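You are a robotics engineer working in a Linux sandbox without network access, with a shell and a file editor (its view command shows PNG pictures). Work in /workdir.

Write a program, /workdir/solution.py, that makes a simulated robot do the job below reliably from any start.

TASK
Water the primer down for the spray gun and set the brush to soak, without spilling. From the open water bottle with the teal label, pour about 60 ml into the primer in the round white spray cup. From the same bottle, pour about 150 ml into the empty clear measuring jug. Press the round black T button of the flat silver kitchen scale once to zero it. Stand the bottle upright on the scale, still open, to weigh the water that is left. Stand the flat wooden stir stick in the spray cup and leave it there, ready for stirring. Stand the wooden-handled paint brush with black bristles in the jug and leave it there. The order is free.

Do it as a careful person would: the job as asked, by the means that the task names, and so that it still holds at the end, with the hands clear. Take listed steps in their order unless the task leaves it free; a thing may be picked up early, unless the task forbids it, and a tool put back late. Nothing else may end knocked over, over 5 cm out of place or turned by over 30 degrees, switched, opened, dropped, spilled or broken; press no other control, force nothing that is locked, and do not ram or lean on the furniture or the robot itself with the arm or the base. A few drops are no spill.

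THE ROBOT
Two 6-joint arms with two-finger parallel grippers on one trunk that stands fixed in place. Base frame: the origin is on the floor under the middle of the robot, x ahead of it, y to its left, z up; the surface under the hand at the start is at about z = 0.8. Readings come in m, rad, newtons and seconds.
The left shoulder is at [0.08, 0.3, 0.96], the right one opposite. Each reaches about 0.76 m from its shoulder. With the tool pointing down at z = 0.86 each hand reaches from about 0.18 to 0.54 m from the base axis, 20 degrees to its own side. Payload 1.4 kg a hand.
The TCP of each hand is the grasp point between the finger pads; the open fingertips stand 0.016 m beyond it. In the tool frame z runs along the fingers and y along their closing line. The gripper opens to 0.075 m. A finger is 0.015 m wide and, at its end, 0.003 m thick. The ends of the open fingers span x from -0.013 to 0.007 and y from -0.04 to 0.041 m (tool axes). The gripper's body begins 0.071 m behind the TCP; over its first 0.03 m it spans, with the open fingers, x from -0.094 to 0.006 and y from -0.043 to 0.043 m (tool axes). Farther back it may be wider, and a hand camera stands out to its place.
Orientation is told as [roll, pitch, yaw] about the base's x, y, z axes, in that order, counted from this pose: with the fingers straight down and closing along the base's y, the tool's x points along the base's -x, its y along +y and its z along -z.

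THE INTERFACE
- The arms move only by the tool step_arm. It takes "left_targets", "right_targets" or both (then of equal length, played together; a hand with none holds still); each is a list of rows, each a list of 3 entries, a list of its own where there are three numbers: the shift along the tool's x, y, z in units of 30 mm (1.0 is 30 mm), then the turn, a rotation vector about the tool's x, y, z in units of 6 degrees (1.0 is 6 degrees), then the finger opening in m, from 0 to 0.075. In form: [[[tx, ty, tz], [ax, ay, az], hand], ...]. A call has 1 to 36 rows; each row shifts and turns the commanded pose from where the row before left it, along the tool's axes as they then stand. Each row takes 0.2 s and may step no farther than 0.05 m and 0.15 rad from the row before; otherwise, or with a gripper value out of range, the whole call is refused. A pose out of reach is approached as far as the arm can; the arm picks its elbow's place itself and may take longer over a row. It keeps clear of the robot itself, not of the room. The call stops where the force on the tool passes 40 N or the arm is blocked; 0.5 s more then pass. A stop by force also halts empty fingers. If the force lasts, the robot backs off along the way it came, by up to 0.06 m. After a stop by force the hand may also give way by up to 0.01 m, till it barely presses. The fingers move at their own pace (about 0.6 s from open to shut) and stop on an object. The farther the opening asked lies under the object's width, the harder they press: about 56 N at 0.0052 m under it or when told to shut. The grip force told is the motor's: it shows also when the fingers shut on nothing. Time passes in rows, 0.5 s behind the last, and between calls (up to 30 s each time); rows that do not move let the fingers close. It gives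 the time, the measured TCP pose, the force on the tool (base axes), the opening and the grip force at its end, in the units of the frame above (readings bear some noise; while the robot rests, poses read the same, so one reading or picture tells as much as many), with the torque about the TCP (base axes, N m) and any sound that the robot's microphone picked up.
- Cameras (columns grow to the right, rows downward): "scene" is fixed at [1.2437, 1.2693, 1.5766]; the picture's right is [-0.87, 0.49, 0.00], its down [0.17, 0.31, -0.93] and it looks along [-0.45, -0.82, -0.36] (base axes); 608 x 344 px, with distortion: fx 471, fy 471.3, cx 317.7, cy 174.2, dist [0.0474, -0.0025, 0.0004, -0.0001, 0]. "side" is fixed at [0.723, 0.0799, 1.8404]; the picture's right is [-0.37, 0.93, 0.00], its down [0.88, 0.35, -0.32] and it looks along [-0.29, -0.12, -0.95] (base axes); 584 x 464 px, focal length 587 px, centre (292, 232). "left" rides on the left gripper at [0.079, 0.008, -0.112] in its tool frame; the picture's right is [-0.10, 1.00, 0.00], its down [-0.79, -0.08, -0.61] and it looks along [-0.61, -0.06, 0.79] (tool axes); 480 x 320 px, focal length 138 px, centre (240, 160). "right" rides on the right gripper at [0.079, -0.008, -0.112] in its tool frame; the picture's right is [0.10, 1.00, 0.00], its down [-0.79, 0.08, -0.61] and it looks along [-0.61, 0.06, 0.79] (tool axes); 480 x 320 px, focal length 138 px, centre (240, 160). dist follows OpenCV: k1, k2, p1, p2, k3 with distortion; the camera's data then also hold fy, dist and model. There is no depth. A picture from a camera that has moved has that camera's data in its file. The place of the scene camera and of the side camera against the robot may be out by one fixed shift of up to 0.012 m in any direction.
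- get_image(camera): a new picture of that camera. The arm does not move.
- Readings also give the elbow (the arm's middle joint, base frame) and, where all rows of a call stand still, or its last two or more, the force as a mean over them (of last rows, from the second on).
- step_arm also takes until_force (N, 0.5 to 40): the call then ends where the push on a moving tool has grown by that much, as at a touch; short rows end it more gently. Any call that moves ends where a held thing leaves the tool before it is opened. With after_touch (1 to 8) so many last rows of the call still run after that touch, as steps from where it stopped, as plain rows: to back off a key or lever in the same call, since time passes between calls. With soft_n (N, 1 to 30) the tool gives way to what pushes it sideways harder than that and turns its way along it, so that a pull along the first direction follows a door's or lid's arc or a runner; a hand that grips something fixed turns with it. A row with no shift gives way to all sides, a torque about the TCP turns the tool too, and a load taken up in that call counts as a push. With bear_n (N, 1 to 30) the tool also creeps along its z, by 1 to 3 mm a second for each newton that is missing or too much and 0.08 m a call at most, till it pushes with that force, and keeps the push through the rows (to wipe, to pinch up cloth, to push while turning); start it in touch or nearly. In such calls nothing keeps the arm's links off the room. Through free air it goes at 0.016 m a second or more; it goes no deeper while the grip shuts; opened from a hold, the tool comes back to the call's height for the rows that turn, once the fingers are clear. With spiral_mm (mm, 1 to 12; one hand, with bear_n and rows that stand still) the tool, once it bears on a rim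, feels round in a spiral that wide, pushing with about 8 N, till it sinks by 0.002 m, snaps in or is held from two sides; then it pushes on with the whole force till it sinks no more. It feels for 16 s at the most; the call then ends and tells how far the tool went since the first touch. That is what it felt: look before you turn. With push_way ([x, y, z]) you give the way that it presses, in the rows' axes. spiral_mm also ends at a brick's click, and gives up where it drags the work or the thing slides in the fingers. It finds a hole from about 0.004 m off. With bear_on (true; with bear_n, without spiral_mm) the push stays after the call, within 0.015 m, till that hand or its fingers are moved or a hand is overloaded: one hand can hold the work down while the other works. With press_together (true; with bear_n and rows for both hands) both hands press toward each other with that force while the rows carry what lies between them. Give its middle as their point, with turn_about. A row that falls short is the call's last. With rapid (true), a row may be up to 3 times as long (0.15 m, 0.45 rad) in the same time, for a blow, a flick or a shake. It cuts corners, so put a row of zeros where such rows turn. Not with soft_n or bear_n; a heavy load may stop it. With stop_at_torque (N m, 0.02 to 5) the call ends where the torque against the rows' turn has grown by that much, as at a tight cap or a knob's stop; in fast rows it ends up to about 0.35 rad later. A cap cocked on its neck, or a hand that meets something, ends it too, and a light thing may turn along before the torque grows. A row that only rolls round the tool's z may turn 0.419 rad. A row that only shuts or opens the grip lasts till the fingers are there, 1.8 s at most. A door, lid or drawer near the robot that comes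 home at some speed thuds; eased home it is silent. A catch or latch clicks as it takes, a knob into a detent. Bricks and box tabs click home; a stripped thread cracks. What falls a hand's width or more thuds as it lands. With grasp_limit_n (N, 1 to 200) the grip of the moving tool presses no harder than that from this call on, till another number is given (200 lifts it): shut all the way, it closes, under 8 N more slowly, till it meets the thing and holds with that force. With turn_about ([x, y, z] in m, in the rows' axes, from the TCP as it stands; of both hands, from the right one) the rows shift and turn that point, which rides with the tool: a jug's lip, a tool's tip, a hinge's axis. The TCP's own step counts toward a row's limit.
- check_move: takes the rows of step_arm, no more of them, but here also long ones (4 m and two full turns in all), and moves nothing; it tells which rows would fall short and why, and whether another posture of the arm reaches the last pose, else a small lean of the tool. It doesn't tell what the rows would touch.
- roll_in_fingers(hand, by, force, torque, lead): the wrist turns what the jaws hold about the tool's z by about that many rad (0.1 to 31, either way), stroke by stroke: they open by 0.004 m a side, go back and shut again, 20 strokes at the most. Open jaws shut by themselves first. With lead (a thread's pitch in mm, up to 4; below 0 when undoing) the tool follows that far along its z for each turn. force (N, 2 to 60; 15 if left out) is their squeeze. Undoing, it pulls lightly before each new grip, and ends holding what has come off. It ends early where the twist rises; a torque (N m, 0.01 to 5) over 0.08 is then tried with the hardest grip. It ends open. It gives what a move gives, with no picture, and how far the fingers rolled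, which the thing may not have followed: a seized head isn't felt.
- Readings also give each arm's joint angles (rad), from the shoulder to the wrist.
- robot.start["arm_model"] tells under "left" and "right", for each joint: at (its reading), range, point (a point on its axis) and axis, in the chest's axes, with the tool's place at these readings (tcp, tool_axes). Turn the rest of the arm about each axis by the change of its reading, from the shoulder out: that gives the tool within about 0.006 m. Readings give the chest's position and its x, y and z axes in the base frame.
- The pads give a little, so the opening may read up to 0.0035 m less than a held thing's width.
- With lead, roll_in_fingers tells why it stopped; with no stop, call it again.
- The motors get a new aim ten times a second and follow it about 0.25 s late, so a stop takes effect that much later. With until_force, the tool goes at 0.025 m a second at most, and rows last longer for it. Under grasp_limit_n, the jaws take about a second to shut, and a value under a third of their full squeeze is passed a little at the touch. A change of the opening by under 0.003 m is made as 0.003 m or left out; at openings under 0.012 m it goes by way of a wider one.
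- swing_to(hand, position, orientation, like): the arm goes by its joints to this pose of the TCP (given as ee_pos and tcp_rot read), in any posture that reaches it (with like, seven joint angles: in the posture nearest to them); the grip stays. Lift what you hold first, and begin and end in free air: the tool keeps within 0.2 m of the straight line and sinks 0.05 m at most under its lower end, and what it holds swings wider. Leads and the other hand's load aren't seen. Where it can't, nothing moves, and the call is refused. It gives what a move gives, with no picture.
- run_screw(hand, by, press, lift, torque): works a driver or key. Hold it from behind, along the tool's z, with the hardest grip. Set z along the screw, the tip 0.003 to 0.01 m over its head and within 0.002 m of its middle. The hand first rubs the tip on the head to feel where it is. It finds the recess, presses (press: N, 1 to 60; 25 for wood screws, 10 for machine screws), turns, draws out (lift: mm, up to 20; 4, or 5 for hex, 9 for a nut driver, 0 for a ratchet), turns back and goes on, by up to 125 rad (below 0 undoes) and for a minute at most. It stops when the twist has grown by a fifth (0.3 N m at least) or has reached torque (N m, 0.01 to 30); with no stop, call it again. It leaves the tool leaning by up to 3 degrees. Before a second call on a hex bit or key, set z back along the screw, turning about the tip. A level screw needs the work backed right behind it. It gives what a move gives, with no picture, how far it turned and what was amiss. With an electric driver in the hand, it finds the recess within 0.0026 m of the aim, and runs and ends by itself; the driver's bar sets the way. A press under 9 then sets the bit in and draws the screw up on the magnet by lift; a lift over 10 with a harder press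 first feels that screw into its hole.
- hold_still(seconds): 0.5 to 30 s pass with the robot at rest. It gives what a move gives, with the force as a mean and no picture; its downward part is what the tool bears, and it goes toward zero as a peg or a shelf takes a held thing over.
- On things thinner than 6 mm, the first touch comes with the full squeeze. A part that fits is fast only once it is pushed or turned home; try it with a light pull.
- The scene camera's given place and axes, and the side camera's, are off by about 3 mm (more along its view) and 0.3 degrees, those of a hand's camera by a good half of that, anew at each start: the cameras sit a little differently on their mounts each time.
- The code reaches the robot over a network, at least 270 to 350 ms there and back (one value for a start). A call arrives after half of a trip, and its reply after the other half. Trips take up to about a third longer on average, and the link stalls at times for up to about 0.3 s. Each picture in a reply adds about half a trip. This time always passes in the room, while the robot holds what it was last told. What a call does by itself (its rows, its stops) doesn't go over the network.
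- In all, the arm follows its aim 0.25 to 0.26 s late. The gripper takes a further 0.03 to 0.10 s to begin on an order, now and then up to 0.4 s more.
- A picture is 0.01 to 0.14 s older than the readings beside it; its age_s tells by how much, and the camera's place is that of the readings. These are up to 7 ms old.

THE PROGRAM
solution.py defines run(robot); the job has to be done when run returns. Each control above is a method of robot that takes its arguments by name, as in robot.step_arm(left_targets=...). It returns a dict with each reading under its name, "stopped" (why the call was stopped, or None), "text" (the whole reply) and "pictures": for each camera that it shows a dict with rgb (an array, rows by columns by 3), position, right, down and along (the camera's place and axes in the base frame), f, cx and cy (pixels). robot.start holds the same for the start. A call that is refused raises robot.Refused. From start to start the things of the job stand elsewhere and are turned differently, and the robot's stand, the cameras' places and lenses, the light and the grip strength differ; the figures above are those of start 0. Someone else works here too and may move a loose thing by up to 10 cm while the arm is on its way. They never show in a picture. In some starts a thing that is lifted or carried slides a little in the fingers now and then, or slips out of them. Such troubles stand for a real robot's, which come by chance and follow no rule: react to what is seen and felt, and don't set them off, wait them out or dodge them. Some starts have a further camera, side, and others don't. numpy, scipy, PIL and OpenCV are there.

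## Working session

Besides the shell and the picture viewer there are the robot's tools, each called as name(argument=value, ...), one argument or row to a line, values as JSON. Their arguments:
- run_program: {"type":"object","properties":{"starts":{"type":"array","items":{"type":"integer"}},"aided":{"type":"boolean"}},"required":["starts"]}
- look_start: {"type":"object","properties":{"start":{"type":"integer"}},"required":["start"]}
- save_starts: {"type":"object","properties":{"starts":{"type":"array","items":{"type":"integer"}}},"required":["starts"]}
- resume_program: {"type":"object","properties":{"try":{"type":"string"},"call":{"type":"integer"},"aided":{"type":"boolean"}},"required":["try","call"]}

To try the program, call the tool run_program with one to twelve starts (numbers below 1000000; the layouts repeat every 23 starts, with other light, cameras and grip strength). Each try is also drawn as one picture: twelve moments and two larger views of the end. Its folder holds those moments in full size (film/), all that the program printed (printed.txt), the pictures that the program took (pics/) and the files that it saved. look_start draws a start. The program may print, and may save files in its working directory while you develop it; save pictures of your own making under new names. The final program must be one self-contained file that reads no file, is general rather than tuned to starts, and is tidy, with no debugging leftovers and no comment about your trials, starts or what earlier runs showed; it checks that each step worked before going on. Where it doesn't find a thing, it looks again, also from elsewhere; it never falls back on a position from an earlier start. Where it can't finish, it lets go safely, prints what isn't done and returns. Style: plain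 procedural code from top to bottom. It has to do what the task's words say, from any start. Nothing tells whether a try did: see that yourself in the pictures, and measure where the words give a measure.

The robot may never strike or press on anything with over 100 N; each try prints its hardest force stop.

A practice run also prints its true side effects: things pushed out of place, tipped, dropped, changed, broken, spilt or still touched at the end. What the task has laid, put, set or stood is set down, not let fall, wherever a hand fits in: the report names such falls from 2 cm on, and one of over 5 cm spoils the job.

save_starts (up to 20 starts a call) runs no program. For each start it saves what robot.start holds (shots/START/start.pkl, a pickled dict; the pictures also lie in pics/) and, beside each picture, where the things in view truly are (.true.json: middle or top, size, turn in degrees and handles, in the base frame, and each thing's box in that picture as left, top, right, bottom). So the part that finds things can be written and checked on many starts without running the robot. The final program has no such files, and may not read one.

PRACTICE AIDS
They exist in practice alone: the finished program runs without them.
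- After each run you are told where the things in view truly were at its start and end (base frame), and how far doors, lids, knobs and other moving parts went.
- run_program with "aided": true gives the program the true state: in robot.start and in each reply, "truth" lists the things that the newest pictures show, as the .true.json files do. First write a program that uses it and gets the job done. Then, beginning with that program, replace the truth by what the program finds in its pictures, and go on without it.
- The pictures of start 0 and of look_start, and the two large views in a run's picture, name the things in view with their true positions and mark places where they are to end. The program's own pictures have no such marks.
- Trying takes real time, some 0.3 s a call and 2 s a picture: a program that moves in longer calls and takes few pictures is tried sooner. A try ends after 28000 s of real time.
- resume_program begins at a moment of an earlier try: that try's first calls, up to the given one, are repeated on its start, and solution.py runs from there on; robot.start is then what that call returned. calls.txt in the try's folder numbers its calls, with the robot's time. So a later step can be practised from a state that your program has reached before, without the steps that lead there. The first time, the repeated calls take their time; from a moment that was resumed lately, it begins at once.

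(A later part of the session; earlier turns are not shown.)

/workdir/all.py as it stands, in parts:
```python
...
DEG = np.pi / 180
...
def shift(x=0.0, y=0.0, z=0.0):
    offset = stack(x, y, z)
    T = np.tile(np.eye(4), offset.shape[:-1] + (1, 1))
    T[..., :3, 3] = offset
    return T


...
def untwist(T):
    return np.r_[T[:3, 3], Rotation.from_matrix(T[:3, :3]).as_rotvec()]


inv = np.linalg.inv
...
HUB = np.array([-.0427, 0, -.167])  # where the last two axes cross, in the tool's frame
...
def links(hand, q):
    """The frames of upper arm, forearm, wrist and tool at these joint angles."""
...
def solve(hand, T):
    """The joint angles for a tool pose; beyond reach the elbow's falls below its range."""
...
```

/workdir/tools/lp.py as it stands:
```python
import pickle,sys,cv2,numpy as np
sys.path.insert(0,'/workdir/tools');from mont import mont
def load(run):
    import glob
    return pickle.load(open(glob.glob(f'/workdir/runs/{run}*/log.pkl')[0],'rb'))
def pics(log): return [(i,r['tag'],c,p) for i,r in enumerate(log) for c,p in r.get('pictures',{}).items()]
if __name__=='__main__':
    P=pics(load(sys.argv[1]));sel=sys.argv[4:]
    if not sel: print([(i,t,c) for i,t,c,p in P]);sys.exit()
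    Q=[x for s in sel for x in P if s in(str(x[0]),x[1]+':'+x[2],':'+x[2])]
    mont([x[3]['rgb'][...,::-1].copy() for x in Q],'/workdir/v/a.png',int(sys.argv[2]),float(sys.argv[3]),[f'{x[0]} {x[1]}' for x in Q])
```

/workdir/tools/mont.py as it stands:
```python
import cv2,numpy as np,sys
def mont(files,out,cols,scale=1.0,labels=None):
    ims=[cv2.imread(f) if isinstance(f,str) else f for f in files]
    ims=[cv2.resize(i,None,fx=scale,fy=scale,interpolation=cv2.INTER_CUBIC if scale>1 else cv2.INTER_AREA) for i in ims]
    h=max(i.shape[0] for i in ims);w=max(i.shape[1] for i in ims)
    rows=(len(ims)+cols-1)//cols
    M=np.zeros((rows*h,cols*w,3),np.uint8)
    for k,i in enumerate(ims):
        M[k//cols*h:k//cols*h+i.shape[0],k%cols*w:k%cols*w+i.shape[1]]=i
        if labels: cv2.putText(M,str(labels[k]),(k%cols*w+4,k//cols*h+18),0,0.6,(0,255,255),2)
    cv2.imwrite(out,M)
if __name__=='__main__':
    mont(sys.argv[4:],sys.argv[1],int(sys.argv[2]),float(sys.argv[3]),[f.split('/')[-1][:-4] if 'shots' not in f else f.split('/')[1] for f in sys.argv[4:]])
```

```bash
cd /workdir && cat src/g_task.py
```

```text
# ---------------------------------------------------------------- looking before acting

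CLOSE = {"bottle": .25, "scale": .4, "stick": .4, "brush": .35}  # least match in a hand's picture
LOOKOUTS = (("left", .5, .15), ("right", .45, -.15), ("left", .42, .33), ("right", .4, -.35), ("left", .65, .15))


def need(*names):
    """Make sure that these things are known; those that are not are looked for from above."""
    for hand, x, y in LOOKOUTS:
        if all(name in S["things"] for name in names):
            return
        if not S[hand]["holds"]:
            travel(hand, shift(x, y, 1.1) @ aim(0, 1.45 - 2 * (x - .4)))
            view = look(hand)
            calibrate(hand, view, reading(hand))
            survey([view])
            park(hand)
    for name in names:
        if name not in S["things"]:
            raise Trouble(f"the {name} is nowhere to be seen")


def arrive(hand, pose, gap=None, at=None):
    """Go to a pose in free air, and make sure that nothing was moved meanwhile, least of all the thing at."""
    travel(hand, pose, gap)
    views = fixed_views()
    moved = survey(views)
    if at and S["match"][at] < .7 * SURE[at]:
        moved.append(at)
    if moved:
        raise Trouble(f"the {moved[0]} is not where it was")
    return views


def sight(hand, name):
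    """See how a thing stands to the hand that is about to touch it, with that hand's camera."""
    view, known = look(hand), S["things"][name]
    if name == "bottle":  # glare changes its seeming width, so its distance is hardly left free
        middle = shift(*known[:3, 3] + .1 * UP) @ turn(z=heading(tool(hand) @ turn(y=-np.pi / 2)))
        pose, match, _ = fit([view], name, known, (.0015, .004, .004, .008, .008, 0), middle)
    else:
        calibrate(hand, view, reading(hand))
        pose, match, _ = fit([view], name, known, on_bench(name, .004))
    if match < CLOSE[name]:
        raise Trouble(f"the {name} is not where it was")
    if name == "bottle":
        S[hand]["offset"] -= ((pose - known) @ (0, 0, .1, 1))[:3]
    else:
        S["things"][name] = pose


def check_hold(hand, views=()):
    """Make sure that the hand still has its thing, and see where that really is."""
    arm = S[hand]
    name, T = arm["holds"], tool(hand)
    if opening(hand) < .012:
        raise Trouble(f"the {name} has slipped out")
    if name != "bottle":
        view = {**look(hand), "loads": []}
        pose, match, _ = fit([view], name, T @ arm["grip"], (.006, .001, .002, .04, .04, .03), T @ shift(z=TIP))
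        if match > CLOSE[name]:
            arm["grip"] = inv(T) @ pose
    if views:
        views, known = [{**view, "loads": []} for view in views], T @ arm["grip"]
        swing = (0, .04, 0) if name == "bottle" else (.02, .04, .02)
        pose, match, _ = fit(views, name, known, (.007, .004, .005, *swing), T)
        if name == "bottle" and norm(untwist(inv(known) @ pose)[3:]) < .045:
            pose, match, _ = fit(views, name, known, (.007, .004, .005, 0, 0, 0), T)
        if match > CLOSE[name]:
            arm["grip"] = inv(T) @ pose


def shut(hand, name, force, widths):
    """Close the fingers on a thing and make sure that they have it."""
    gap = S[hand]["gap"]
    stay(hand, 1, gap=0, grasp_limit_n=force)
    stay(hand, 3)
    if not widths[0] < opening(hand) < widths[1]:
        stay(hand, 1, gap=gap)
        raise Trouble(f"the fingers missed the {name}")
    meant = inv(target(hand)) @ S["things"][name]
    miss = untwist(inv(tool(hand)) @ target(hand)) * (1, 0, 1, 0, 1, 0)  # the pads set the rest right
    S[hand].update(holds=name, grip=twist(miss) @ meant)


def let_go(hand, gap):
    stay(hand, 5, load=0.0)
    stay(hand, 1, gap=gap)
    S[hand]["holds"] = None


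# ---------------------------------------------------------------- the scale

def zero_scale():
    """Press the T button till it clicks."""
    hand = "left"

    def touch(yaw, pitch):
        button = carry(S["things"]["scale"], [BUTTON])[0]
        return shift(*button) @ aim(yaw, pitch) @ shift(x=-.004, z=-TIP)

    def cost(yaw, pitch):
        T = touch(yaw, pitch)
        return risk(hand, T, 0, ("scale", "bench")) + risk(hand, shift(z=.07) @ T, 0) + .1 * yaw ** 2

    if S["clicked"]:
        return
    need("scale")
    way = plan("press the button", cost, (-1.5, 1.5), (1.3, 1.42))
    arrive(hand, shift(z=.07) @ touch(*way), 0)
    for height in (.025, .008):
        sight(hand, "scale")
        glide(hand, shift(z=height) @ touch(*way))
    for depth in (.007, .012, .018):
        glide(hand, shift(z=-depth) @ touch(*way), .004)
        S["clicked"] = "click" in S["last"]["text"]
        if S["clicked"]:
            break
    glide(hand, shift(z=.06) @ touch(*way))
    if not S["clicked"]:
        raise Trouble("the button did not click")


def read_scale():
    """The grams that the scale shows, read from close above, if need be from either side."""
    hand = "left"

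    def pose(yaw, pitch, distance):
        display = shift(*carry(S["things"]["scale"], [DISPLAY])[0])
        return display @ aim(yaw, pitch) @ turn(y=-.1) @ shift(z=-distance) @ turn(y=.1) @ shift(-.079, 0, .112)

    def cost(yaw, pitch, distance):
        return risk(hand, pose(yaw, pitch, distance), WIDE) + 40 * distance - pitch + .1 * yaw ** 2

    for yaws in ((-1.7, 0), (0, 1.7)):
        way, least = cheapest(cost, yaws, (.9, 1.57), (.14, .25))
        if least < FORBIDDEN:
            travel(hand, pose(*way), WIDE)
            for _ in range(2):
                view = look(hand)
                spread = (.006, .006, .004, .025, .025, .04)
                grams = read_display(view, fit([view], "scale", S["things"]["scale"], spread, tool(hand))[0])
                if grams is not None and EMPTY < grams < S.get("grams", 600) + 4:
                    return grams
    raise Trouble("the scale cannot be read")


# ---------------------------------------------------------------- the bottle

WANTED = {"jug": 150, "cup": 60}  # ml
NEAR_ENOUGH = {"jug": 8, "cup": 5}
LIP, MOUTH = .011, .199  # the radius and height of the bottle's opening
EMPTY = 20  # the bare bottle's grams
LINGER = 18  # the ml that still stand above the lip when a pour ends


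def on_scale():
    bottle = S["things"]["bottle"]
    return not holder("bottle") and over_pan(bottle) and bottle[2, 3] > TABLE + PAN[2] / 2


def take_bottle():
    """Take the bottle by its middle; where it is hard to reach, with the fingertips."""
    hand = "left"

    def grasp(yaw, pitch, height, short):
        x, y, z = S["things"]["bottle"][:3, 3]
        return shift(x, y, z + height) @ aim(yaw, pitch) @ shift(z=.004 - short)

    def drawn(T, up, back):
        return shift(z=up) @ T @ shift(z=-back)

    def cost(*way):
        T = grasp(*way)
        near = sum(risk(hand, pose, WIDE, ("bottle",)) for pose in (T, drawn(T, .06, .015), drawn(T, 0, .06)))
        return near + risk(hand, drawn(T, .03, .11), WIDE) + (way[3] / .005) ** 2

    ranges = ((.22, .22), (.09, .09), (0, 0)) if on_scale() else ((0, .35), (.085, .125), (0, .015))
    way = plan("take the bottle", cost, (-1.4, 1.2), *ranges)
    arrive(hand, drawn(grasp(*way), .03, .11), WIDE)
    sight(hand, "bottle")
    glide(hand, drawn(grasp(*way), 0, .06))
    sight(hand, "bottle")
    glide(hand, grasp(*way))
    S["things"]["bottle"] = shift(*S["things"]["bottle"][:3, 3]) @ turn(z=way[0])
    shut(hand, "bottle", 12, (.048, .066))
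    stay(hand, 5, load=.0098 * S.get("grams", 360))
    glide(hand, drawn(target(hand), .06, .015))
    check_hold(hand)


def stand_bottle(foot, at=None):
    """Stand the held bottle at the place that foot() gives, and draw the hand back."""
    hand, arm = "left", S["left"]

    def stand(yaw):
        return shift(*foot()) @ turn(z=yaw) @ inv(arm["grip"])

    def cost(yaw):
        T, skip = stand(yaw), ("bottle",)
        return (risk(hand, T, WIDE, skip) + risk(hand, T @ shift(z=-.08), WIDE, skip)
                + risk(hand, shift(z=.045) @ T, WIDE, skip, load_of(hand)))

    yaw, = plan("stand the bottle", cost, (-1.4, 1.2))
    check_hold(hand, arrive(hand, shift(z=.045) @ stand(yaw), at=at))
    glide(hand, shift(z=-.004) @ stand(yaw), .008)
    let_go(hand, WIDE)
    S["things"]["bottle"] = shift(*foot())
    glide(hand, target(hand) @ shift(z=-.08))


def capacity(tilt):
    """The millilitres that stay in the bottle at a tilt."""
    z = np.arange(.0015, MOUTH, .001)
    radius = np.interp(z, *PROFILE["bottle"].T) - .0008
    level = np.clip((LIP - (MOUTH - z) / np.tan(tilt)) / radius, -1, 1)
    return (radius ** 2 * (np.arccos(level) - level * np.sqrt(1 - level ** 2))).sum() * 1000


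def tilt_for(grams):
    """The tilt that a pour has to end at to leave the bottle with this weight."""
    tilts = np.arange(100, 20, -.5) * DEG
    return np.interp(grams - EMPTY - LINGER, [capacity(tilt) for tilt in tilts], tilts)


def pour(vessel):
    """Tip the held bottle over a vessel, to a tilt that falls safely short of too much, and back."""
    hand, arm = "left", S["left"]
    rest = S["grams"] - WANTED[vessel] + S["poured"][vessel]
    first, full = tilt_for(S["grams"] + LINGER) - 14 * DEG, tilt_for(rest) + S.get("bias", 0)

    def tipped(tilt, toward, spin, height, rise):
        lip = shift(z=PROFILE[vessel][-1, 0] + height + rise * (full - tilt)) @ turn(z=toward) @ shift(x=-.008)
        bottle = lip @ turn(y=tilt) @ shift(x=-LIP, z=-MOUTH) @ turn(z=np.pi / 2 + spin)
        return shift(*S["things"][vessel][:3, 3]) @ bottle @ inv(arm["grip"])

    def cost(toward, spin, height, rise):
        T = tipped(np.linspace(first, full, 4)[:, None], toward, spin, height, rise)
        return risk(hand, T, .056, ("bottle",), load_of(hand)).mean(0) + 60 * height + 10 * rise + 8 * spin ** 2

    def tip(tilt, rows):
        tilts = np.linspace(tilt_of(target(hand) @ arm["grip"]), tilt, rows + 1)[1:]
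        follow(hand, angles(hand, tipped(tilts, *way)))

    # The tilt is only repeatable in the posture in which its bias was weighed.
    same = S["way"].get(vessel)
    ranges = np.transpose([same, same]) if same else ((-2.9, -.8), (-.7, .1))
    way = plan("pour", cost, *ranges, (.03, .1), (0, .15))
    doubt = 2 if same else 18 if "bias" in S else 42
    last = tilt_for(rest + doubt) + S.get("bias", 0)
    check_hold(hand, arrive(hand, tipped(first, *way), at=vessel))
    glide(hand, tipped(first, *way))
    S["pouring"] = (vessel, None)
    try:
        tip(last - 2 * DEG, 16)
        tip(last - 2 * DEG + np.clip(last - tilt_of(tool(hand) @ arm["grip"]), .5 * DEG, 4 * DEG), 5)
        S["last"] = S["robot"].hold_still(seconds=8)
        S["pouring"], S["way"] = (vessel, tilt_of(tool(hand) @ arm["grip"])), {vessel: tuple(way[:2])}
    finally:
        tip(first, 10)


def weigh():
    """Stand the bottle on the scale, and book what it has lost since it last stood there."""
    if not on_scale():
        if not holder("bottle"):
            take_bottle()
        stand_bottle(lambda: carry(S["things"]["scale"], [PAN])[0], "scale")
    grams = read_scale()
    if S["pouring"]:
        vessel, tilt = S["pouring"]
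        S["poured"][vessel] += S["grams"] - grams
        if tilt:
            S["bias"] = tilt - tilt_for(grams)
    S["grams"], S["pouring"] = grams, None


def share_water():
    """Pour and weigh by turns till both vessels have their share; the bottle stays on the scale."""
    need("scale", "bottle", "cup", "jug")
    if "grams" not in S or S["pouring"]:
        weigh()
    for vessel in WANTED:
        for _ in range(6):
            if S["poured"][vessel] >= WANTED[vessel] - NEAR_ENOUGH[vessel]:
                break
            if not holder("bottle"):
                take_bottle()
            pour(vessel)
            weigh()
        else:
            raise Trouble(f"the {vessel} does not fill")
    if not on_scale():
        weigh()
    park("left")


# ---------------------------------------------------------------- the stick and the brush

PLACES = {"stick": (-.12, 0), "brush": (-.085, -.065)}  # where along its length each may be held to stand it
ANYWHERE = {"stick": (-.12, .12), "brush": (.033, .033)}  # and to lay it elsewhere
SLANT = {"stick": .08, "brush": .35}  # how far the fingers may lean along it
LEANS = {"stick": (.05, .14), "brush": (.1, .25)}


def pinch(place, slant, about=0):
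    """The tool in the frame of a flat thing, with its camera towards the working end unless turned about."""
    return shift(x=place) @ turn(z=about) @ turn(x=np.pi) @ turn(y=slant) @ shift(z=-TIP)


def gap_for(name, hold):
    near = np.mean(hold[..., 0, 3]) + np.array([-.012, 0, .012])
    return 2 * np.interp(near, *PROFILE[name].T).max() + .016


def standing(name, vessel, yaw, lean):
    """A flat thing on its working end in a vessel, leaning towards yaw."""
    floor = shift(*S["things"][vessel][:3, 3] + .004 * UP) @ turn(z=yaw) @ shift(x=-.004)
    return floor @ aim(0, lean) @ turn(x=np.pi) @ shift(x=-HALF[name][0], z=-THICK[name] / 2)


def pick_cost(hand, name, lying, hold):
    T, gap = lying @ hold, gap_for(name, hold)
    return risk(hand, T, gap, (name, "bench")) + risk(hand, T @ shift(z=-.06), gap, (name,))


def stand_cost(hand, name, vessel, hold, yaw, lean):
    T = standing(name, vessel, yaw, lean) @ hold
    return sum(risk(hand, pose, WIDE, (name,))
               for pose in (T, shift(z=PROFILE[vessel][-1, 0] + .03) @ T, shift(z=.03) @ T @ shift(z=-.06)))


def pick(hand, name, hold):
    """Take a flat thing off the bench by its edges."""
    def above(height):
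        return S["things"][name] @ hold @ shift(z=-height)

    def cost(x, y):
        T = shift(x, y, np.linspace(0, .05, 3)[:, None]) @ above(0)
        return risk(hand, T, gap, (name, "bench"), load_of(hand)).mean(0) + 2000 * (x ** 2 + y ** 2)

    gap = gap_for(name, hold)
    arrive(hand, above(.06), gap)
    sight(hand, name)
    glide(hand, above(.025))
    sight(hand, name)
    glide(hand, above(-.006), .01)
    shut(hand, name, 40, (gap - .028, gap - .008))
    # It is first drawn out from under whatever may overhang it.
    S["things"][name] = shift(*cheapest(cost, (-.04, .04), (-.04, .04))[0]) @ S["things"][name]
    glide(hand, above(-.002), .008)
    glide(hand, shift(z=.05) @ above(0), .01)
    check_hold(hand)


def lay(hand, lying):
    """Lay the held flat thing on the bench at this pose."""
    name, gap = S[hand]["holds"], min(opening(hand) + .018, WIDE)
    down = lying @ inv(S[hand]["grip"])
    travel(hand, down @ shift(z=-.045))
    glide(hand, shift(z=-.003) @ down, .01)
    let_go(hand, gap)
    S["things"][name] = lying
    glide(hand, target(hand) @ shift(z=-.06))


def best_hold(name, vessel):
    """The cost, hand and hold of the best way to take a flat thing and stand it in the vessel."""
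    options = []
    for hand in HANDS:
        def cost(place, slant, yaw, lean):
            hold = pinch(place, slant)
            return (pick_cost(hand, name, S["things"][name], hold) + stand_cost(hand, name, vessel, hold, yaw, lean)
                    + slant ** 2 + 30 * place ** 2)
        way, least = cheapest(cost, PLACES[name], (-.08, SLANT[name]), (-1.5, 1.5), LEANS[name])
        options.append((least, hand, pinch(*way[:2])))
    return min(options)


def best_move(name):
    """The cost, hand, hold and new pose of the best way to lay a flat thing where it is easier to take."""
    lying, middle, options = S["things"][name], np.mean(ANYWHERE[name]), []

    def laid(yaw, forward, aside):  # never nearer to the bench's front edge
        return shift(forward, aside) @ lying @ shift(x=middle) @ turn(z=yaw) @ shift(x=-middle)

    for hand in HANDS:
        for about in (0, np.pi):
            def cost(place, slant, next_slant, *move):
                hold, new, later = pinch(place, slant, about), laid(*move), pinch(np.mean(PLACES[name]), next_slant)
                return (pick_cost(hand, name, lying, hold) + pick_cost(hand, name, new, hold)
                        + np.min([pick_cost(taker, name, new, later) for taker in HANDS], 0)
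                        + nearness(placed(new, filling(name)), (name, "bench")) + slant ** 2 + next_slant ** 2
                        + 50 * (place - middle) ** 2 + move[0] ** 2 + 50 * (move[1] ** 2 + move[2] ** 2))
            slants = SLANT[name] * np.array([(-1, 1), (.6, 1)])
            way, least = cheapest(cost, ANYWHERE[name], *slants, (-1.5, 1.5), (0, .06), (-.2, .2))
            options.append((least, hand, about, pinch(*way[:2], about), laid(*way[3:])))
    return min(options)


def take_flat(name, vessel):
    """Pick a flat thing up so that it can be stood in the vessel; if need be it is laid better first."""
    least, hand, hold = best_hold(name, vessel)
    if least > 4:
        cost, mover, _, first_hold, lying = best_move(name)
        if cost + 2 < min(least, FORBIDDEN):
            pick(mover, name, first_hold)
            lay(mover, lying)
            least, hand, hold = best_hold(name, vessel)
            if hand != mover:
                park(mover)
    if least >= FORBIDDEN:
        raise Trouble(f"no room to take the {name}")
    pick(hand, name, hold)


def stand_in(name, vessel):
    """Stand a flat thing in a vessel, working end down."""
    if name in S["filled"]:
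        return
    need(name, vessel)
    if not holder(name):
        take_flat(name, vessel)
    hand = holder(name)
    arm, depth = S[hand], PROFILE[vessel][-1, 0]
    way = plan(f"stand the {name}", lambda yaw, lean: stand_cost(hand, name, vessel, inv(arm["grip"]), yaw, lean),
               (-1.5, 1.5), LEANS[name])

    def inside(height):
        return shift(z=height) @ standing(name, vessel, *way) @ inv(arm["grip"])

    check_hold(hand, arrive(hand, inside(depth + .035), at=vessel))
    glide(hand, inside(depth + .012))
    check_hold(hand, fixed_views())
    glide(hand, inside(depth + .012))
    glide(hand, inside(depth - .025), .006)
    if tool(hand)[2, 3] > target(hand)[2, 3] + .012:
        raise Trouble(f"the {name} has caught on the rim")
    glide(hand, inside(-.006), .01)
    let_go(hand, WIDE)
    del S["things"][name]
    S["filled"][name] = vessel
    glide(hand, shift(z=.03) @ target(hand) @ shift(z=-.06))
    park(hand)
    lying, match = seek(fixed_views(), name)
    if match > SURE[name]:
        S["things"][name] = lying
        del S["filled"][name]
        raise Trouble(f"the {name} lies on the bench")


# ---------------------------------------------------------------- the job

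def begin(robot):
    """Take the hands out of the way, set the cameras right and find the things."""
    cameras = [camera for camera in ("side", "scene") if camera in robot.start["pictures"]]
    S.clear()
    S.update(robot=robot, last=robot.start, fixed=dict.fromkeys(cameras, np.eye(4)), things={}, match={}, filled={},
             origin=np.zeros(3), clicked=False, poured=dict.fromkeys(WANTED, 0), pouring=None, way={})
    for hand in HANDS:
        S[hand] = dict(offset=np.zeros(3), skew=np.zeros(6), sure=False, way=np.zeros(6), gap=WIDE,
                       holds=None, grip=np.eye(4), load=0.0)
        adopt(hand)
    first = {hand: (view_of(hand, robot.start["pictures"][hand]), reading(hand)) for hand in HANDS}
    for hand in HANDS:
        glide(hand, shift(z=.1) @ target(hand), .03)
        park(hand)
    views = fixed_views()
    S["bench"] = flatten(views[0], views[0]["T"])
    for camera, view in zip(cameras[1:], views[1:]):
        correction, match = register(view, view["T"][:3, 3], .008, .006)
        if match > .17:
            S["fixed"][camera], view["T"] = correction, correction @ view["T"]
    for hand, (view, read) in first.items():
        calibrate(hand, view, read)
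        S["origin"] += (tool(hand, solve(hand, read)) - read)[:3, 3] / 2
    survey(views)


def recover():
    """After a mishap, draw both hands clear and look at everything afresh."""
    S["way"] = {}
    for hand in HANDS:
        if S[hand]["holds"] and opening(hand) < .012:
            S[hand].update(holds=None, load=0.0)
        back_off(hand)
        park(hand)
    S["match"], views = dict.fromkeys(SURE, 1.0), fixed_views()
    survey(views)
    lost = [name for name in S["things"] if not holder(name) and S["match"][name] < .7 * SURE[name]]
    for name in lost:
        del S["things"][name]
    if lost:
        survey(views)


def put_back():
    """Set what the hands still hold down where it was taken from."""
    for hand in HANDS:
        name = S[hand]["holds"]
        if name == "bottle":
            stand_bottle(lambda: S["things"]["bottle"][:3, 3])
        elif name:
            lay(hand, S["things"][name])
        if name:
            park(hand)


def attempt(step, times):
    """Do a step, starting afresh after each mishap; gives whether it was done."""
    for count in range(times):
        try:
            if count:
                recover()
            step()
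            return True
        except (Trouble, S["robot"].Refused) as trouble:
            print("Mishap:", trouble)
    return False


def run(robot):
    begin(robot)
    steps = {"zeroing the scale": zero_scale, "pouring and weighing the water": share_water,
             "standing the stick in the cup": lambda: stand_in("stick", "cup"),
             "standing the brush in the jug": lambda: stand_in("brush", "jug")}
    for what, step in steps.items():
        if not attempt(step, 6):
            print("Not done:", what)
            attempt(put_back, 3)
    print(f"By the scale, the jug got {S['poured']['jug']} ml and the cup {S['poured']['cup']} ml.")
```

```bash
cd /workdir && cat dev/tail.py dev/resume.py tools/env.py; cat runs/019_start13/out.txt | tail -40
```

```text
# ================= development logging only =================
import pickle as _pk, os as _os, time as _time, traceback as _tb, copy as _copy
_NAME={'bottle':'water bottle','cup':'spray cup','jug':'measuring jug','scale':'kitchen scale','stick':'stir stick','brush':'paint brush'}
_L=[];_TR={};_O=open('out.txt','w');_T0=_time.time();_D=[0]
np.set_printoptions(linewidth=200,suppress=True,precision=3)
def _say(*a): print(' '*_D[0]+' '.join(str(x) for x in a),file=_O,flush=True)
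def _snap(): return _copy.deepcopy({k:v for k,v in S.items() if k not in('robot','bench','last')})
class _Robot:
    Refused=Exception
    def __init__(s,r):
        s.r=r;s.Refused=r.Refused;s.start=r.start
        if _os.path.exists('/workdir/dev/noside'): s.start={**r.start,'pictures':{k:v for k,v in r.start['pictures'].items() if k!='side'}}
        s.note('start',{},r.start)
    def note(s,k,kw,r):
        for t in r.get('truth',[]): _TR[t['name']]=t
        _L.append({**r,'tag':k,'kw':{a:b for a,b in kw.items() if 'targets' not in a},'S':_snap(),'read':{a:b for a,b in S.get('last',r).items() if a not in('pictures','truth')},'tr':dict(_TR)})
        x=[l for l in r['text'].split('\n') if l and not l.startswith(('t:','left_','right_','chest','left joints allow','right joints allow','taken'))]
        if x and k!='start': _say('!',len(_L)-1,x)
        return r
    def __getattr__(s,k): return lambda **kw:s.note(k,kw,getattr(s.r,k)(**kw))
def _mm(v): return (np.asarray(v)*1e3).round().astype(int)
def _wrap(name,after=None,indent=False):
    f=globals()[name]
    def g(*a,**k):
        if indent: _say(f'> {name}',*[x if isinstance(x,str) else round(x,3) for x in a if isinstance(x,(str,float))],f'#{len(_L)} t={S.get("last",{}).get("t")} real={_time.time()-_T0:.0f}');_D[0]+=1
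        try: r=f(*a,**k)
        except Trouble as e:
            if indent: _say('TROUBLE',e)
            raise
        finally:
            if indent: _D[0]-=1
        if after: after(r,*a,**k)
        return r
    globals()[name]=g
def _cen(name,P): return carry(P,[(0,0,{'bottle':.1,'cup':.06,'jug':.073}.get(name) or THICK[name]/2)])[0]
def _fit(r,views,name,guess,spread,frame=None):
    if _Q: _Q[-1].append((name,r));return
    o=f'fit {name} {"+".join(str(v["cam"]) for v in views)} q={r[1]:.2f} w={r[2]:.0f} moved {_mm(_cen(name,r[0])-_cen(name,guess))} {(untwist(inv(guess)@r[0])[3:]/DEG).round(1)}'
    t=_TR.get(_NAME[name])
    if t: o+=f' | vs truth {_mm(_cen(name,r[0])-t["centre"])} tilt {tilt_of(r[0])/DEG:.1f}/{t["tilt"]}'
    _say(o)
_Q=[]
_wrap('fit',_fit)
_survey=survey
def survey(views):
    _Q.append([])
    try: r=_survey(views)
    finally: F=_Q.pop()
    o='survey'
    for n in SURE:
        f=[x[1] for x in F if x[0]==n]
        if f:
            o+=f' {n[:3]} {f[0][1]:.2f}/{f[0][2]:.0f}'+(f'>{max(x[1] for x in f):.2f}' if len(f)>1 else '')
            t=_TR.get(_NAME[n])
            if t and n in S['things'] and n!='jug': o+=str(_mm(_cen(n,S['things'][n])-t['centre'])[:2])
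    _say(o,r or '');return r
def _v(r,camera,picture): r['cam']=f'{camera}{len(_L)-1}'
_wrap('view_of',_v)
_wrap('calibrate',lambda r,h,*a:_say('cal',h,r,_mm(S[h]['offset']),(S[h]['skew'][3:]/DEG).round(1),f'q={_R[0]:.2f}'))
_R=[0]
_wrap('register',lambda r,*a:_R.__setitem__(0,r[1]))
_wrap('cheapest',lambda r,*a,**k:_say('plan',r[0].round(3) if len(r[0])<9 else 'bent',f'cost {r[1]:.2f}'))
def _fol(r,h,path,*a,**k):
    e=tool(h)@inv(target(h))
    _say(f'  {h[0]} #{len(_L)-1} n={len(path)} at',target(h)[:3,3].round(3),'err',_mm(tool(h)[:3,3]-target(h)[:3,3]),(untwist(e)[3:]/DEG).round(1),'op',opening(h),S['last'][h+'_gripper_force'],'F',S['last'][h+'_contact_force'])
_wrap('follow',_fol)
_wrap('read_display',lambda r,*a:_say('display',r))
_wrap('weigh',lambda r,*a:_say('WEIGH',S['grams'],S['poured'],'bias',round(S.get('bias',0)/DEG,2)))
_wrap('pour',lambda r,*a:_say('POURED',S['pouring'][0],'tilt',round(S['pouring'][1]/DEG,2),'true',_TR.get('water bottle',{}).get('tilt')))
if _os.path.exists('/workdir/dev/dry'): zero_scale=share_water=lambda:None
if _os.path.exists('/workdir/dev/wet'): stand_in=lambda *a:None
for _n in ('begin','zero_scale','read_scale','take_bottle','stand_bottle','pour','pick','take_flat','stand_in','park','recover','seek','lay','put_back'):
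    if _n in globals(): _wrap(_n,indent=_n!='seek')
_run=run
def run(robot):
    try: _run(_Robot(robot));fixed_views()
    except Exception: _say(_tb.format_exc());print(_tb.format_exc()[-300:])
    finally:
        _say('END',S.get('poured'),S.get('grams'),'t',S['last']['t'],'real',round(_time.time()-_T0),'calls',len(_L));pass
        _pk.dump(_L,open('log.pkl','wb'))
def _restore(robot,name,i):
    import glob
    L=_pk.load(open(glob.glob(f'/workdir/runs/{name}*/log.pkl')[0],'rb'))
    r=next(r for r in L if r['tag']=='get_image');S.clear();S.update(_copy.deepcopy(r['S']));S['last']=r['read']
    c=list(r['pictures'])[0];v=view_of(c,r['pictures'][c]);b=flatten(v,v['T'])
    S.update(_copy.deepcopy(L[i]['S']));S.update(bench=b,robot=robot,last=robot.start);return L
if _os.path.exists('/workdir/dev/resume.py'): exec(open('/workdir/dev/resume.py').read())
def _run(robot):
    begin(robot);D=[]
    for h,pan in (('left',0.),('right',0.1)):
        def to(q):
            try: follow(h,paced(h,np.linspace(S[h]['q'],q,10),.03))
            except Trouble as e: _say(str(e)[:60]);return
            v=look(h);T=tool(h);c,m=register(v,T[:3,3],.012,.03);_R[0]=m
            D.append((h,solve(h,reading(h)),c@T,m,S['last'][h+'_joint angles']))
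            S[h]['sure']=False;calibrate(h,v,reading(h))
        for th in (1.5,1.2,1.0,.8,.65,.55,.47,.4,.34,.28,.22,.16):
            lift=1.25-th/2;to(np.array([pan,lift,th+.24,2.55-lift-th-.24-.24,0,0]))
        park(h)
    _pk.dump((D,S['origin']),open('sing.pkl','wb'))
import sys,os,glob,pickle,json,time
sys.path[:0]=['/workdir/tools']
import numpy as np,cv2
from mont import mont
from summ import truth
from lp import load,pics
np.set_printoptions(linewidth=200,suppress=True,precision=3)
G={}
exec(compile(''.join(open(f).read() for f in sorted(glob.glob('/workdir/src/*.py'))),'/workdir/all.py','exec'),G)
open('/workdir/all.py','w').write(''.join(open(f).read() for f in sorted(glob.glob('/workdir/src/*.py'))))
globals().update({k:v for k,v in G.items() if not k.startswith('__') and k not in('load',)})
def start(s): return pickle.load(open(f'/workdir/shots/{s}/start.pkl','rb'))
STARTS=sorted(int(x) for x in os.listdir('/workdir/shots'))
NAME={'bottle':'water bottle','cup':'spray cup','jug':'measuring jug','scale':'kitchen scale','stick':'stir stick','brush':'paint brush'}
def rawview(p):
    v=dict(p);R=np.stack([p['right'],p['down'],p['along']],1);U,_,V=np.linalg.svd(R);T=shift(*p['position']);T[:3,:3]=U@V;v['T']=T;v['robot']=np.zeros((0,4));v['loads']=[];return v
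def tpose(t,n):
    T=shift(t['centre'][0],t['centre'][1],t['foot_top_z'][0])@turn(z=t['yaw']*DEG)
    if n=='jug': T=T@shift(x=-.0135)
    return T
def draw(v,items,k=3,size=70,c=None):
    im=cv2.resize(v['rgb'][...,::-1],None,fx=k,fy=k,interpolation=cv2.INTER_CUBIC)
    for n,T in items:
        P=carry(T,outline(n,(inv(T)@v['T'])[:3,3])[:,:3]);uv=pixels(v,P);hid=hidden(v,P)
        for (x,y),h in zip(uv,hid): cv2.circle(im,(int((x+.5)*k),int((y+.5)*k)),1,(255,0,255) if h else (0,0,255),-1)
    if size is None: return im
    c=((uv.min(0)+uv.max(0))/2 if c is None else c)*k
    return cv2.getRectSubPix(im,(2*size*k,2*size*k),(float(c[0]),float(c[1])))
def setup(d,side=True):
    S.clear();S.update(last=d,fixed={c:np.eye(4) for c in (('side','scene') if side else ('scene',))},things={},match={},filled={},origin=np.zeros(3))
    for h in HANDS:
        S[h]=dict(offset=np.zeros(3),skew=np.zeros(6),grip=np.eye(4),sure=False,way=np.zeros(6),load=0.,gap=.075,holds=None);adopt(h)
def ready(s):
    d=start(s);setup(d);a,S['fixed'],off,S['origin']=pickle.load(open(f'/workdir/v/cal_{s}.pkl','rb'))
    for h in HANDS: S[h].update(a[h])
    T=truth(s);return {c:view_of(c,p) for c,p in d['pictures'].items()},{n:shift(*off)@tpose(T[NAME[n]],n) for n in NAME if NAME[n] in T}
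def at(L,i):
    r=L[i];S.clear();S.update(r['S']);S['last']=r['read'];c=list(r['pictures'])[0];return view_of(c,r['pictures'][c])
def tru(L,i,n):
    r=next(r for r in L if r['S'].get('things') and 'cup' in r['S']['things'] and 'spray cup' in r['tr'])
    W=np.mean([r['S']['things'][k][:3,3]-tpose(r['tr'][NAME[k]],k)[:3,3] for k in('cup','scale','stick')],0)*(1,1,0)
    return shift(*W)@tpose(L[i]['tr'][NAME[n]],n)
cal left True [-33   5 -10] [-5.  -0.4 -1.7] q=0.58
  l #25 n=3 at [0.695 0.303 0.932] err [-1 -2  0] [-0.   0.1 -0.7] op 0.0749 0.1 F [-5.4, 0.3, -1.0]
cal left True [-35   5 -11] [-5.  -0.4 -1.7] q=0.59
  l #27 n=3 at [0.696 0.303 0.932] err [-1 -2  0] [-0.   0.1 -0.7] op 0.0749 0.0 F [4.5, 0.1, 1.9]
cal left True [-36   5 -12] [-5.  -0.4 -1.7] q=0.58
  l #29 n=3 at [0.696 0.303 0.931] err [ -5  -2 -18] [-0.   2.7 -0.7] op 0.0749 0.0 F [8.1, 0.0, 0.7]
cal left True [-42   6  -6] [-6.7 -0.5 -1.8] q=0.59
  l #31 n=3 at [0.697 0.303 0.942] err [ -3  -2 -19] [-0.   2.  -0.7] op 0.0749 0.1 F [6.5, 0.4, -1.7]
cal left True [-44   6 -14] [-5.  -0.5 -1.7] q=0.55
> park left #33 t=66.8 real=63
 plan bent cost 2.21
   l #33 n=22 at [0.29 0.45 1.05] err [ -4  -2 -11] [-0.7  1.2  0. ] op 0.0749 0.0 F [-1.0, -2.2, -4.0]
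  r #35 n=23 at [ 0.579 -0.243  0.885] err [1 0 0] [ 0.  -0.3  0.3] op 0.0749 0.0 F [2.2, -1.0, 0.7]
cal right True [12 -3  1] [ 3.8  1.5 -0.5] q=0.56
  r #37 n=5 at [ 0.627 -0.243  0.898] err [ 0  2 -1] [-0.1  0.2  0.5] op 0.0749 0.0 F [-7.6, -1.9, -0.9]
cal right True [11 -4 -3] [ 3.4  1.4 -0.2] q=0.55
  r #39 n=4 at [ 0.653 -0.241  0.903] err [-1  1 -1] [-0.1  0.2  0.5] op 0.0749 0.1 F [-8.4, -0.9, -2.0]
cal right True [  3  -6 -10] [ 2.1  1.7 -0.5] q=0.57
  r #41 n=4 at [ 0.671 -0.241  0.906] err [-2  1  0] [-0.1  0.1  0.5] op 0.0749 0.0 F [-8.2, -0.6, -1.5]
cal right True [  1  -7 -11] [ 1.9  1.7 -0.5] q=0.61
  r #43 n=3 at [ 0.683 -0.24   0.909] err [0 1 0] [-0.1  0.1  0.5] op 0.0749 0.0 F [-16.3, -2.2, -2.3]
cal right True [  0  -7 -12] [ 1.7  1.8 -0.6] q=0.61
  r #45 n=3 at [ 0.69  -0.24   0.909] err [-1  1  0] [-0.   0.   0.5] op 0.0749 0.0 F [-9.1, -1.1, -1.4]
cal right True [  0  -8 -11] [ 1.8  1.7 -0.5] q=0.61
  r #47 n=3 at [ 0.695 -0.239  0.912] err [-1  1  1] [-0.   0.   0.5] op 0.0749 0.0 F [-9.9, -1.2, -2.1]
cal right True [  1  -8 -11] [ 1.9  1.8 -0.5] q=0.61
  r #49 n=3 at [ 0.699 -0.239  0.912] err [-1  2  0] [-0.1  0.   0.6] op 0.0749 0.0 F [-12.4, -1.6, -3.2]
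cal right True [ -2  -9 -13] [ 1.6  1.9 -0.6] q=0.60
  r #51 n=3 at [ 0.7   -0.239  0.912] err [-1  1  0] [-0.1  0.   0.6] op 0.0749 0.0 F [-9.0, -1.6, -1.3]
cal right True [ -2  -8 -12] [ 1.6  1.9 -0.7] q=0.58
  r #53 n=3 at [ 0.702 -0.239  0.913] err [-1  2  0] [-0.1  0.   0.6] op 0.0749 0.0 F [-9.0, -0.6, -1.9]
cal right True [ -2  -9 -12] [ 1.7  1.9 -0.6] q=0.61
  r #55 n=3 at [ 0.704 -0.239  0.913] err [-1  2 -1] [-0.1  0.   0.6] op 0.0749 0.1 F [-8.9, -1.6, -0.6]
cal right True [ -5  -9 -14] [ 1.5  1.9 -0.7] q=0.59
  r #57 n=3 at [ 0.704 -0.239  0.912] err [-1  2 -2] [-0.1  0.2  0.6] op 0.0749 0.1 F [-4.6, -0.9, -0.6]
cal right True [ -6  -9 -14] [ 1.6  1.9 -0.5] q=0.60
> park right #59 t=114.5 real=117
 plan bent cost 2.08
   r #59 n=30 at [ 0.29 -0.45  1.05] err [-1  2 -1] [0.3 0.2 0.3] op 0.0749 0.1 F [1.7, 0.5, 0.7]
END {'jug': 0, 'cup': 0} None t 124.4 real 124 calls 63
```

```bash
cd /workdir && rm dev/resume.py && cat > tools/c1.py <<'E'
from env import *
D,o=pickle.load(open('/workdir/runs/019_start13/sing.pkl','rb'))
print(o)
for h,q,T,m,j in D:
    qt=solve(h,shift(*-o)@T)
    hub=(T[:3,3]+T[:3,:3]@HUB-o); hr=links(h,q)[-1];hub0=hr[:3,3]+hr[:3,:3]@HUB
    w=links(h,q)[2][:3,3]
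    print(h[0],'read',q[1:4],'rep',np.array(j)[[1,3,4]],'true',qt[1:4],'dTCP',((T[:3,3]-o-hr[:3,3])*1e3).round(),'dhub',((hub-hub0)*1e3).round(),'drot',(untwist(T@inv(hr))[3:]/DEG).round(1))
E
cd tools && python c1.py
```

```text
[-0.003  0.004 -0.003]
l read [0.504 1.737 0.07 ] rep [0.506 1.73  0.073] true [0.457 1.786 0.028] dTCP [-4.  0. 12.] dhub [-9.  3.  8.] drot [-1.3 -2.3  0.4]
l read [0.651 1.443 0.222] rep [0.654 1.436 0.225] true [0.588 1.541 0.13 ] dTCP [-5. -0. 10.] dhub [-13.   2.   5.] drot [-1.5 -3.3  0.8]
l read [0.749 1.247 0.319] rep [0.754 1.236 0.325] true [0.653 1.431 0.148] dTCP [-9. -1.  8.] dhub [-20.   2.  -1.] drot [-1.5 -4.7  0.7]
l read [0.847 1.046 0.421] rep [0.852 1.037 0.426] true [0.724 1.294 0.205] dTCP [-10.  -1.   6.] dhub [-23.   1.  -3.] drot [-1.5 -5.2  0.7]
l read [0.921 0.895 0.499] rep [0.927 0.881 0.506] true [0.776 1.184 0.263] dTCP [-11.  -1.   7.] dhub [-24.   2.  -3.] drot [-1.6 -5.2  0.8]
l read [0.975 0.785 0.555] rep [0.984 0.768 0.564] true [0.815 1.103 0.31 ] dTCP [-11.  -1.   7.] dhub [-23.   1.  -2.] drot [-1.5 -4.9  0.8]
l read [1.009 0.721 0.584] rep [1.019 0.698 0.597] true [0.83  1.081 0.315] dTCP [-13.  -1.   6.] dhub [-25.   1.  -3.] drot [-1.5 -5.   0.9]
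l read [1.046 0.644 0.622] rep [1.061 0.613 0.641] true [0.846 1.048 0.331] dTCP [-13.  -1.   6.] dhub [-26.   2.  -3.] drot [-1.6 -5.   0.8]
l read [1.076 0.586 0.651] rep [1.091 0.553 0.668] true [0.858 1.022 0.348] dTCP [-14.  -1.   6.] dhub [-26.   2.  -3.] drot [-1.7 -4.8  0.8]
l read [1.108 0.521 0.684] rep [1.126 0.483 0.703] true [0.861 1.019 0.347] dTCP [-16.  -1.   5.] dhub [-28.   1.  -4.] drot [-1.5 -4.9  0.9]
l read [1.17  0.444 0.743] rep [1.199 0.384 0.773] true [0.876 1.008 0.364] dTCP [-15.  -1.  15.] dhub [-31.   1.   5.] drot [-1.5 -6.3  0.8]
l read [1.188 0.419 0.739] rep [1.236 0.321 0.791] true [0.857 1.098 0.299] dTCP [-25.  -0.   1.] dhub [-38.   3.  -8.] drot [-1.8 -5.2  0.9]
r read [0.502 1.737 0.066] rep [0.506 1.73  0.07 ] true [0.545 1.659 0.165] dTCP [ 1. -4. -6.] dhub [11. -7. -1.] drot [0.3 3.6 1.5]
r read [0.654 1.435 0.226] rep [0.658 1.426 0.23 ] true [0.708 1.35  0.313] dTCP [  2.  -4. -10.] dhub [11. -7. -5.] drot [0.4 3.3 1.1]
r read [0.749 1.242 0.324] rep [0.754 1.232 0.33 ] true [0.785 1.202 0.371] dTCP [ -1.  -5. -12.] dhub [ 6. -9. -8.] drot [0.4 2.5 1.5]
r read [0.843 1.051 0.419] rep [0.85  1.035 0.428] true [0.864 1.047 0.435] dTCP [ -3.  -6. -13.] dhub [  2. -11. -10.] drot [0.7 1.9 1.7]
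r read [0.927 0.887 0.499] rep [0.934 0.871 0.508] true [0.946 0.886 0.512] dTCP [ -3.  -7. -13.] dhub [  2. -11. -10.] drot [0.6 1.8 1.7]
r read [0.969 0.799 0.542] rep [0.979 0.78  0.553] true [0.988 0.794 0.561] dTCP [ -3.  -7. -12.] dhub [  2. -12. -10.] drot [0.7 1.9 1.6]
r read [1.011 0.715 0.585] rep [1.023 0.688 0.6  ] true [1.022 0.731 0.588] dTCP [ -3.  -7. -14.] dhub [  1. -11. -11.] drot [0.6 1.8 1.7]
r read [1.046 0.647 0.618] rep [1.059 0.62  0.632] true [1.054 0.67  0.617] dTCP [ -3.  -8. -14.] dhub [  1. -12. -11.] drot [0.7 1.8 1.7]
r read [1.07  0.6   0.641] rep [1.086 0.565 0.658] true [1.066 0.645 0.63 ] dTCP [ -4.  -8. -14.] dhub [  0. -12. -11.] drot [0.7 1.7 1.8]
r read [1.099 0.543 0.668] rep [1.117 0.504 0.688] true [1.074 0.633 0.631] dTCP [ -6.  -8. -14.] dhub [ -1. -12. -12.] drot [0.8 1.6 1.7]
r read [1.132 0.479 0.7  ] rep [1.159 0.424 0.73 ] true [1.093 0.598 0.649] dTCP [ -6.  -8. -15.] dhub [ -2. -12. -12.] drot [0.5 1.7 1.7]
r read [1.161 0.423 0.73 ] rep [1.196 0.353 0.766] true [1.081 0.624 0.639] dTCP [ -9.  -8. -15.] dhub [ -5. -13. -13.] drot [0.7 1.7 1.9]
```

```bash
cd /workdir && grep -h "cal left\|cal right" runs/019_start13/out.txt | head -8; for s in 13 14 20; do echo; grep -h "cal left" runs/017_start$s/out.txt | cut -c1-70; done; cat tools/b3.py
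```

```text
 cal left True [-19   3  -1] [-3.9  0.2 -1.5] q=0.36
 cal right True [ 4 -1 -3] [ 2.   2.  -0.5] q=0.55
cal left True [-9  3  8] [-1.5 -0.  -1.7] q=0.35
cal left True [-23   6  -4] [-4.  -0.4 -1.7] q=0.46
cal left True [-29   6  -9] [-4.9 -0.5 -1.7] q=0.54
cal left True [-30   4 -10] [-5.2 -0.2 -1.7] q=0.56
cal left True [-31   5 -10] [-5.1 -0.4 -1.8] q=0.56
cal left True [-31   5 -10] [-5.  -0.4 -1.7] q=0.60

 cal left True [-18   3   0] [-3.8  0.1 -1.6] q=0.37
 cal left True [-18   1   0] [-3.3 -0.  -1.7] q=0.46
 cal left True [-17   2   1] [-3.1 -0.1 -1.7] q=0.38

 cal left True [10 -4 -3] [2.1 2.2 4.3] q=0.44
 cal left True [12 -6 -3] [3.1 2.5 3.8] q=0.52
 cal left True [13 -8 -3] [3.3 2.6 3.9] q=0.44
   cal left True [12 -8 -2] [3.1 2.5 3.6] q=0.33
   cal left True [10 -8 -4] [2.9 2.7 3.6] q=0.25
   cal left True [15 -9 -5] [3.4 2.6 3.6] q=0.63
   cal left True [17 -9 -5] [3.5 2.6 3.6] q=0.65
   cal left True [17 -9 -6] [3.8 2.6 3.5] q=0.59
   cal left True [17 -9 -5] [3.6 2.6 3.5] q=0.66
   cal left True [17 -8 -5] [3.7 2.4 3.5] q=0.64
   cal left True [18 -9 -4] [3.8 2.5 3.5] q=0.61

 cal left True [-8  0 -1] [-2.2 -1.6  2.1] q=0.41
 cal left True [-4  0  1] [-1.6 -1.6  1.8] q=0.54
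 cal left True [-3 -1  1] [-1.3 -1.6  1.7] q=0.48
   cal left True [-5 -2 -1] [-1.7 -1.5  1.6] q=0.34
   cal left True [-7  3 -1] [-1.6 -1.1  1.7] q=0.27
from env import *
from scipy.optimize import least_squares as ls
L=load(sys.argv[1]);h=sys.argv[2];nm=sys.argv[3];Q=[];C=[];H=[]
for r in L:
    if r['tag']=='get_image' and 'side' in r['pictures']:
        t=[t for t in r['truth'] if t['name']==NAME[nm]]
        if not t: continue
        S['last']=r['read'];Q.append(solve(h,reading(h)));C.append(t[0]['centre']);H.append(t[0]['handles'][0]);G0=r['S'][h]
Q,C,H=map(np.array,(Q,C,H));print(len(Q))
R=links(h,Q)[-1]
def grav(q):
    out=0
    for k,(m,p) in enumerate(((1,(0,0,.13)),(.8,(0,0,.13)),(.4,(0,0,.05)),(.9,(-.03,0,-.09)))):
        z=carry(links(h,q[:,None]+1e-4*np.eye(7)[:,:6])[k],[p])[...,0,2];out=out-9.8*m*(z[:,:6]-z[:,6:])/1e-4
    return out
g=grav(Q)
def test(name,n,f):
    def res(p):
        T=f(p[6:]);return np.r_[(carry(T,[p[:3]])[:,0]-C).ravel(),(carry(T,[p[3:6]])[:,0]-H).ravel(),p[6:]*.003]
    p=ls(res,np.zeros(6+n),loss='soft_l1',f_scale=.003).x;e=res(p)[:len(C)*3].reshape(-1,3)*1e3
    print(name,'rms',np.sqrt((e**2).mean(0)).round(1),'max',abs(e).max().round(1),'p',(p[6:]*1e3).round().astype(int),'tip',(p[:3]*1e3).round())
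test('none',0,lambda p:R)
test('offset',3,lambda p:shift(*p)@R)
test('joints',6,lambda p:links(h,Q+p)[-1])
test('joints+off',9,lambda p:shift(*p[6:])@links(h,Q+p[:6])[-1])
test('joints+grav',12,lambda p:links(h,Q+p[:6]+p[6:]*g*.1)[-1])
test('joints+grav+off',15,lambda p:shift(*p[12:])@links(h,Q+p[:6]+p[6:12]*g*.1)[-1])
test('joints+gain',12,lambda p:links(h,Q+p[:6]+p[6:]*(Q-Q.mean(0)))[-1])
test('joints+sign',12,lambda p:links(h,Q+p[:6]+p[6:]*np.tanh(g/.1))[-1])
print('nominal tip',(carry(G0['skew']@G0['grip'],[(0,0,.008)])[0]*1e3).round(),'unskewed',(carry(G0['grip'],[(0,0,.008)])[0]*1e3).round(),G0['offset'][:3,3])
```

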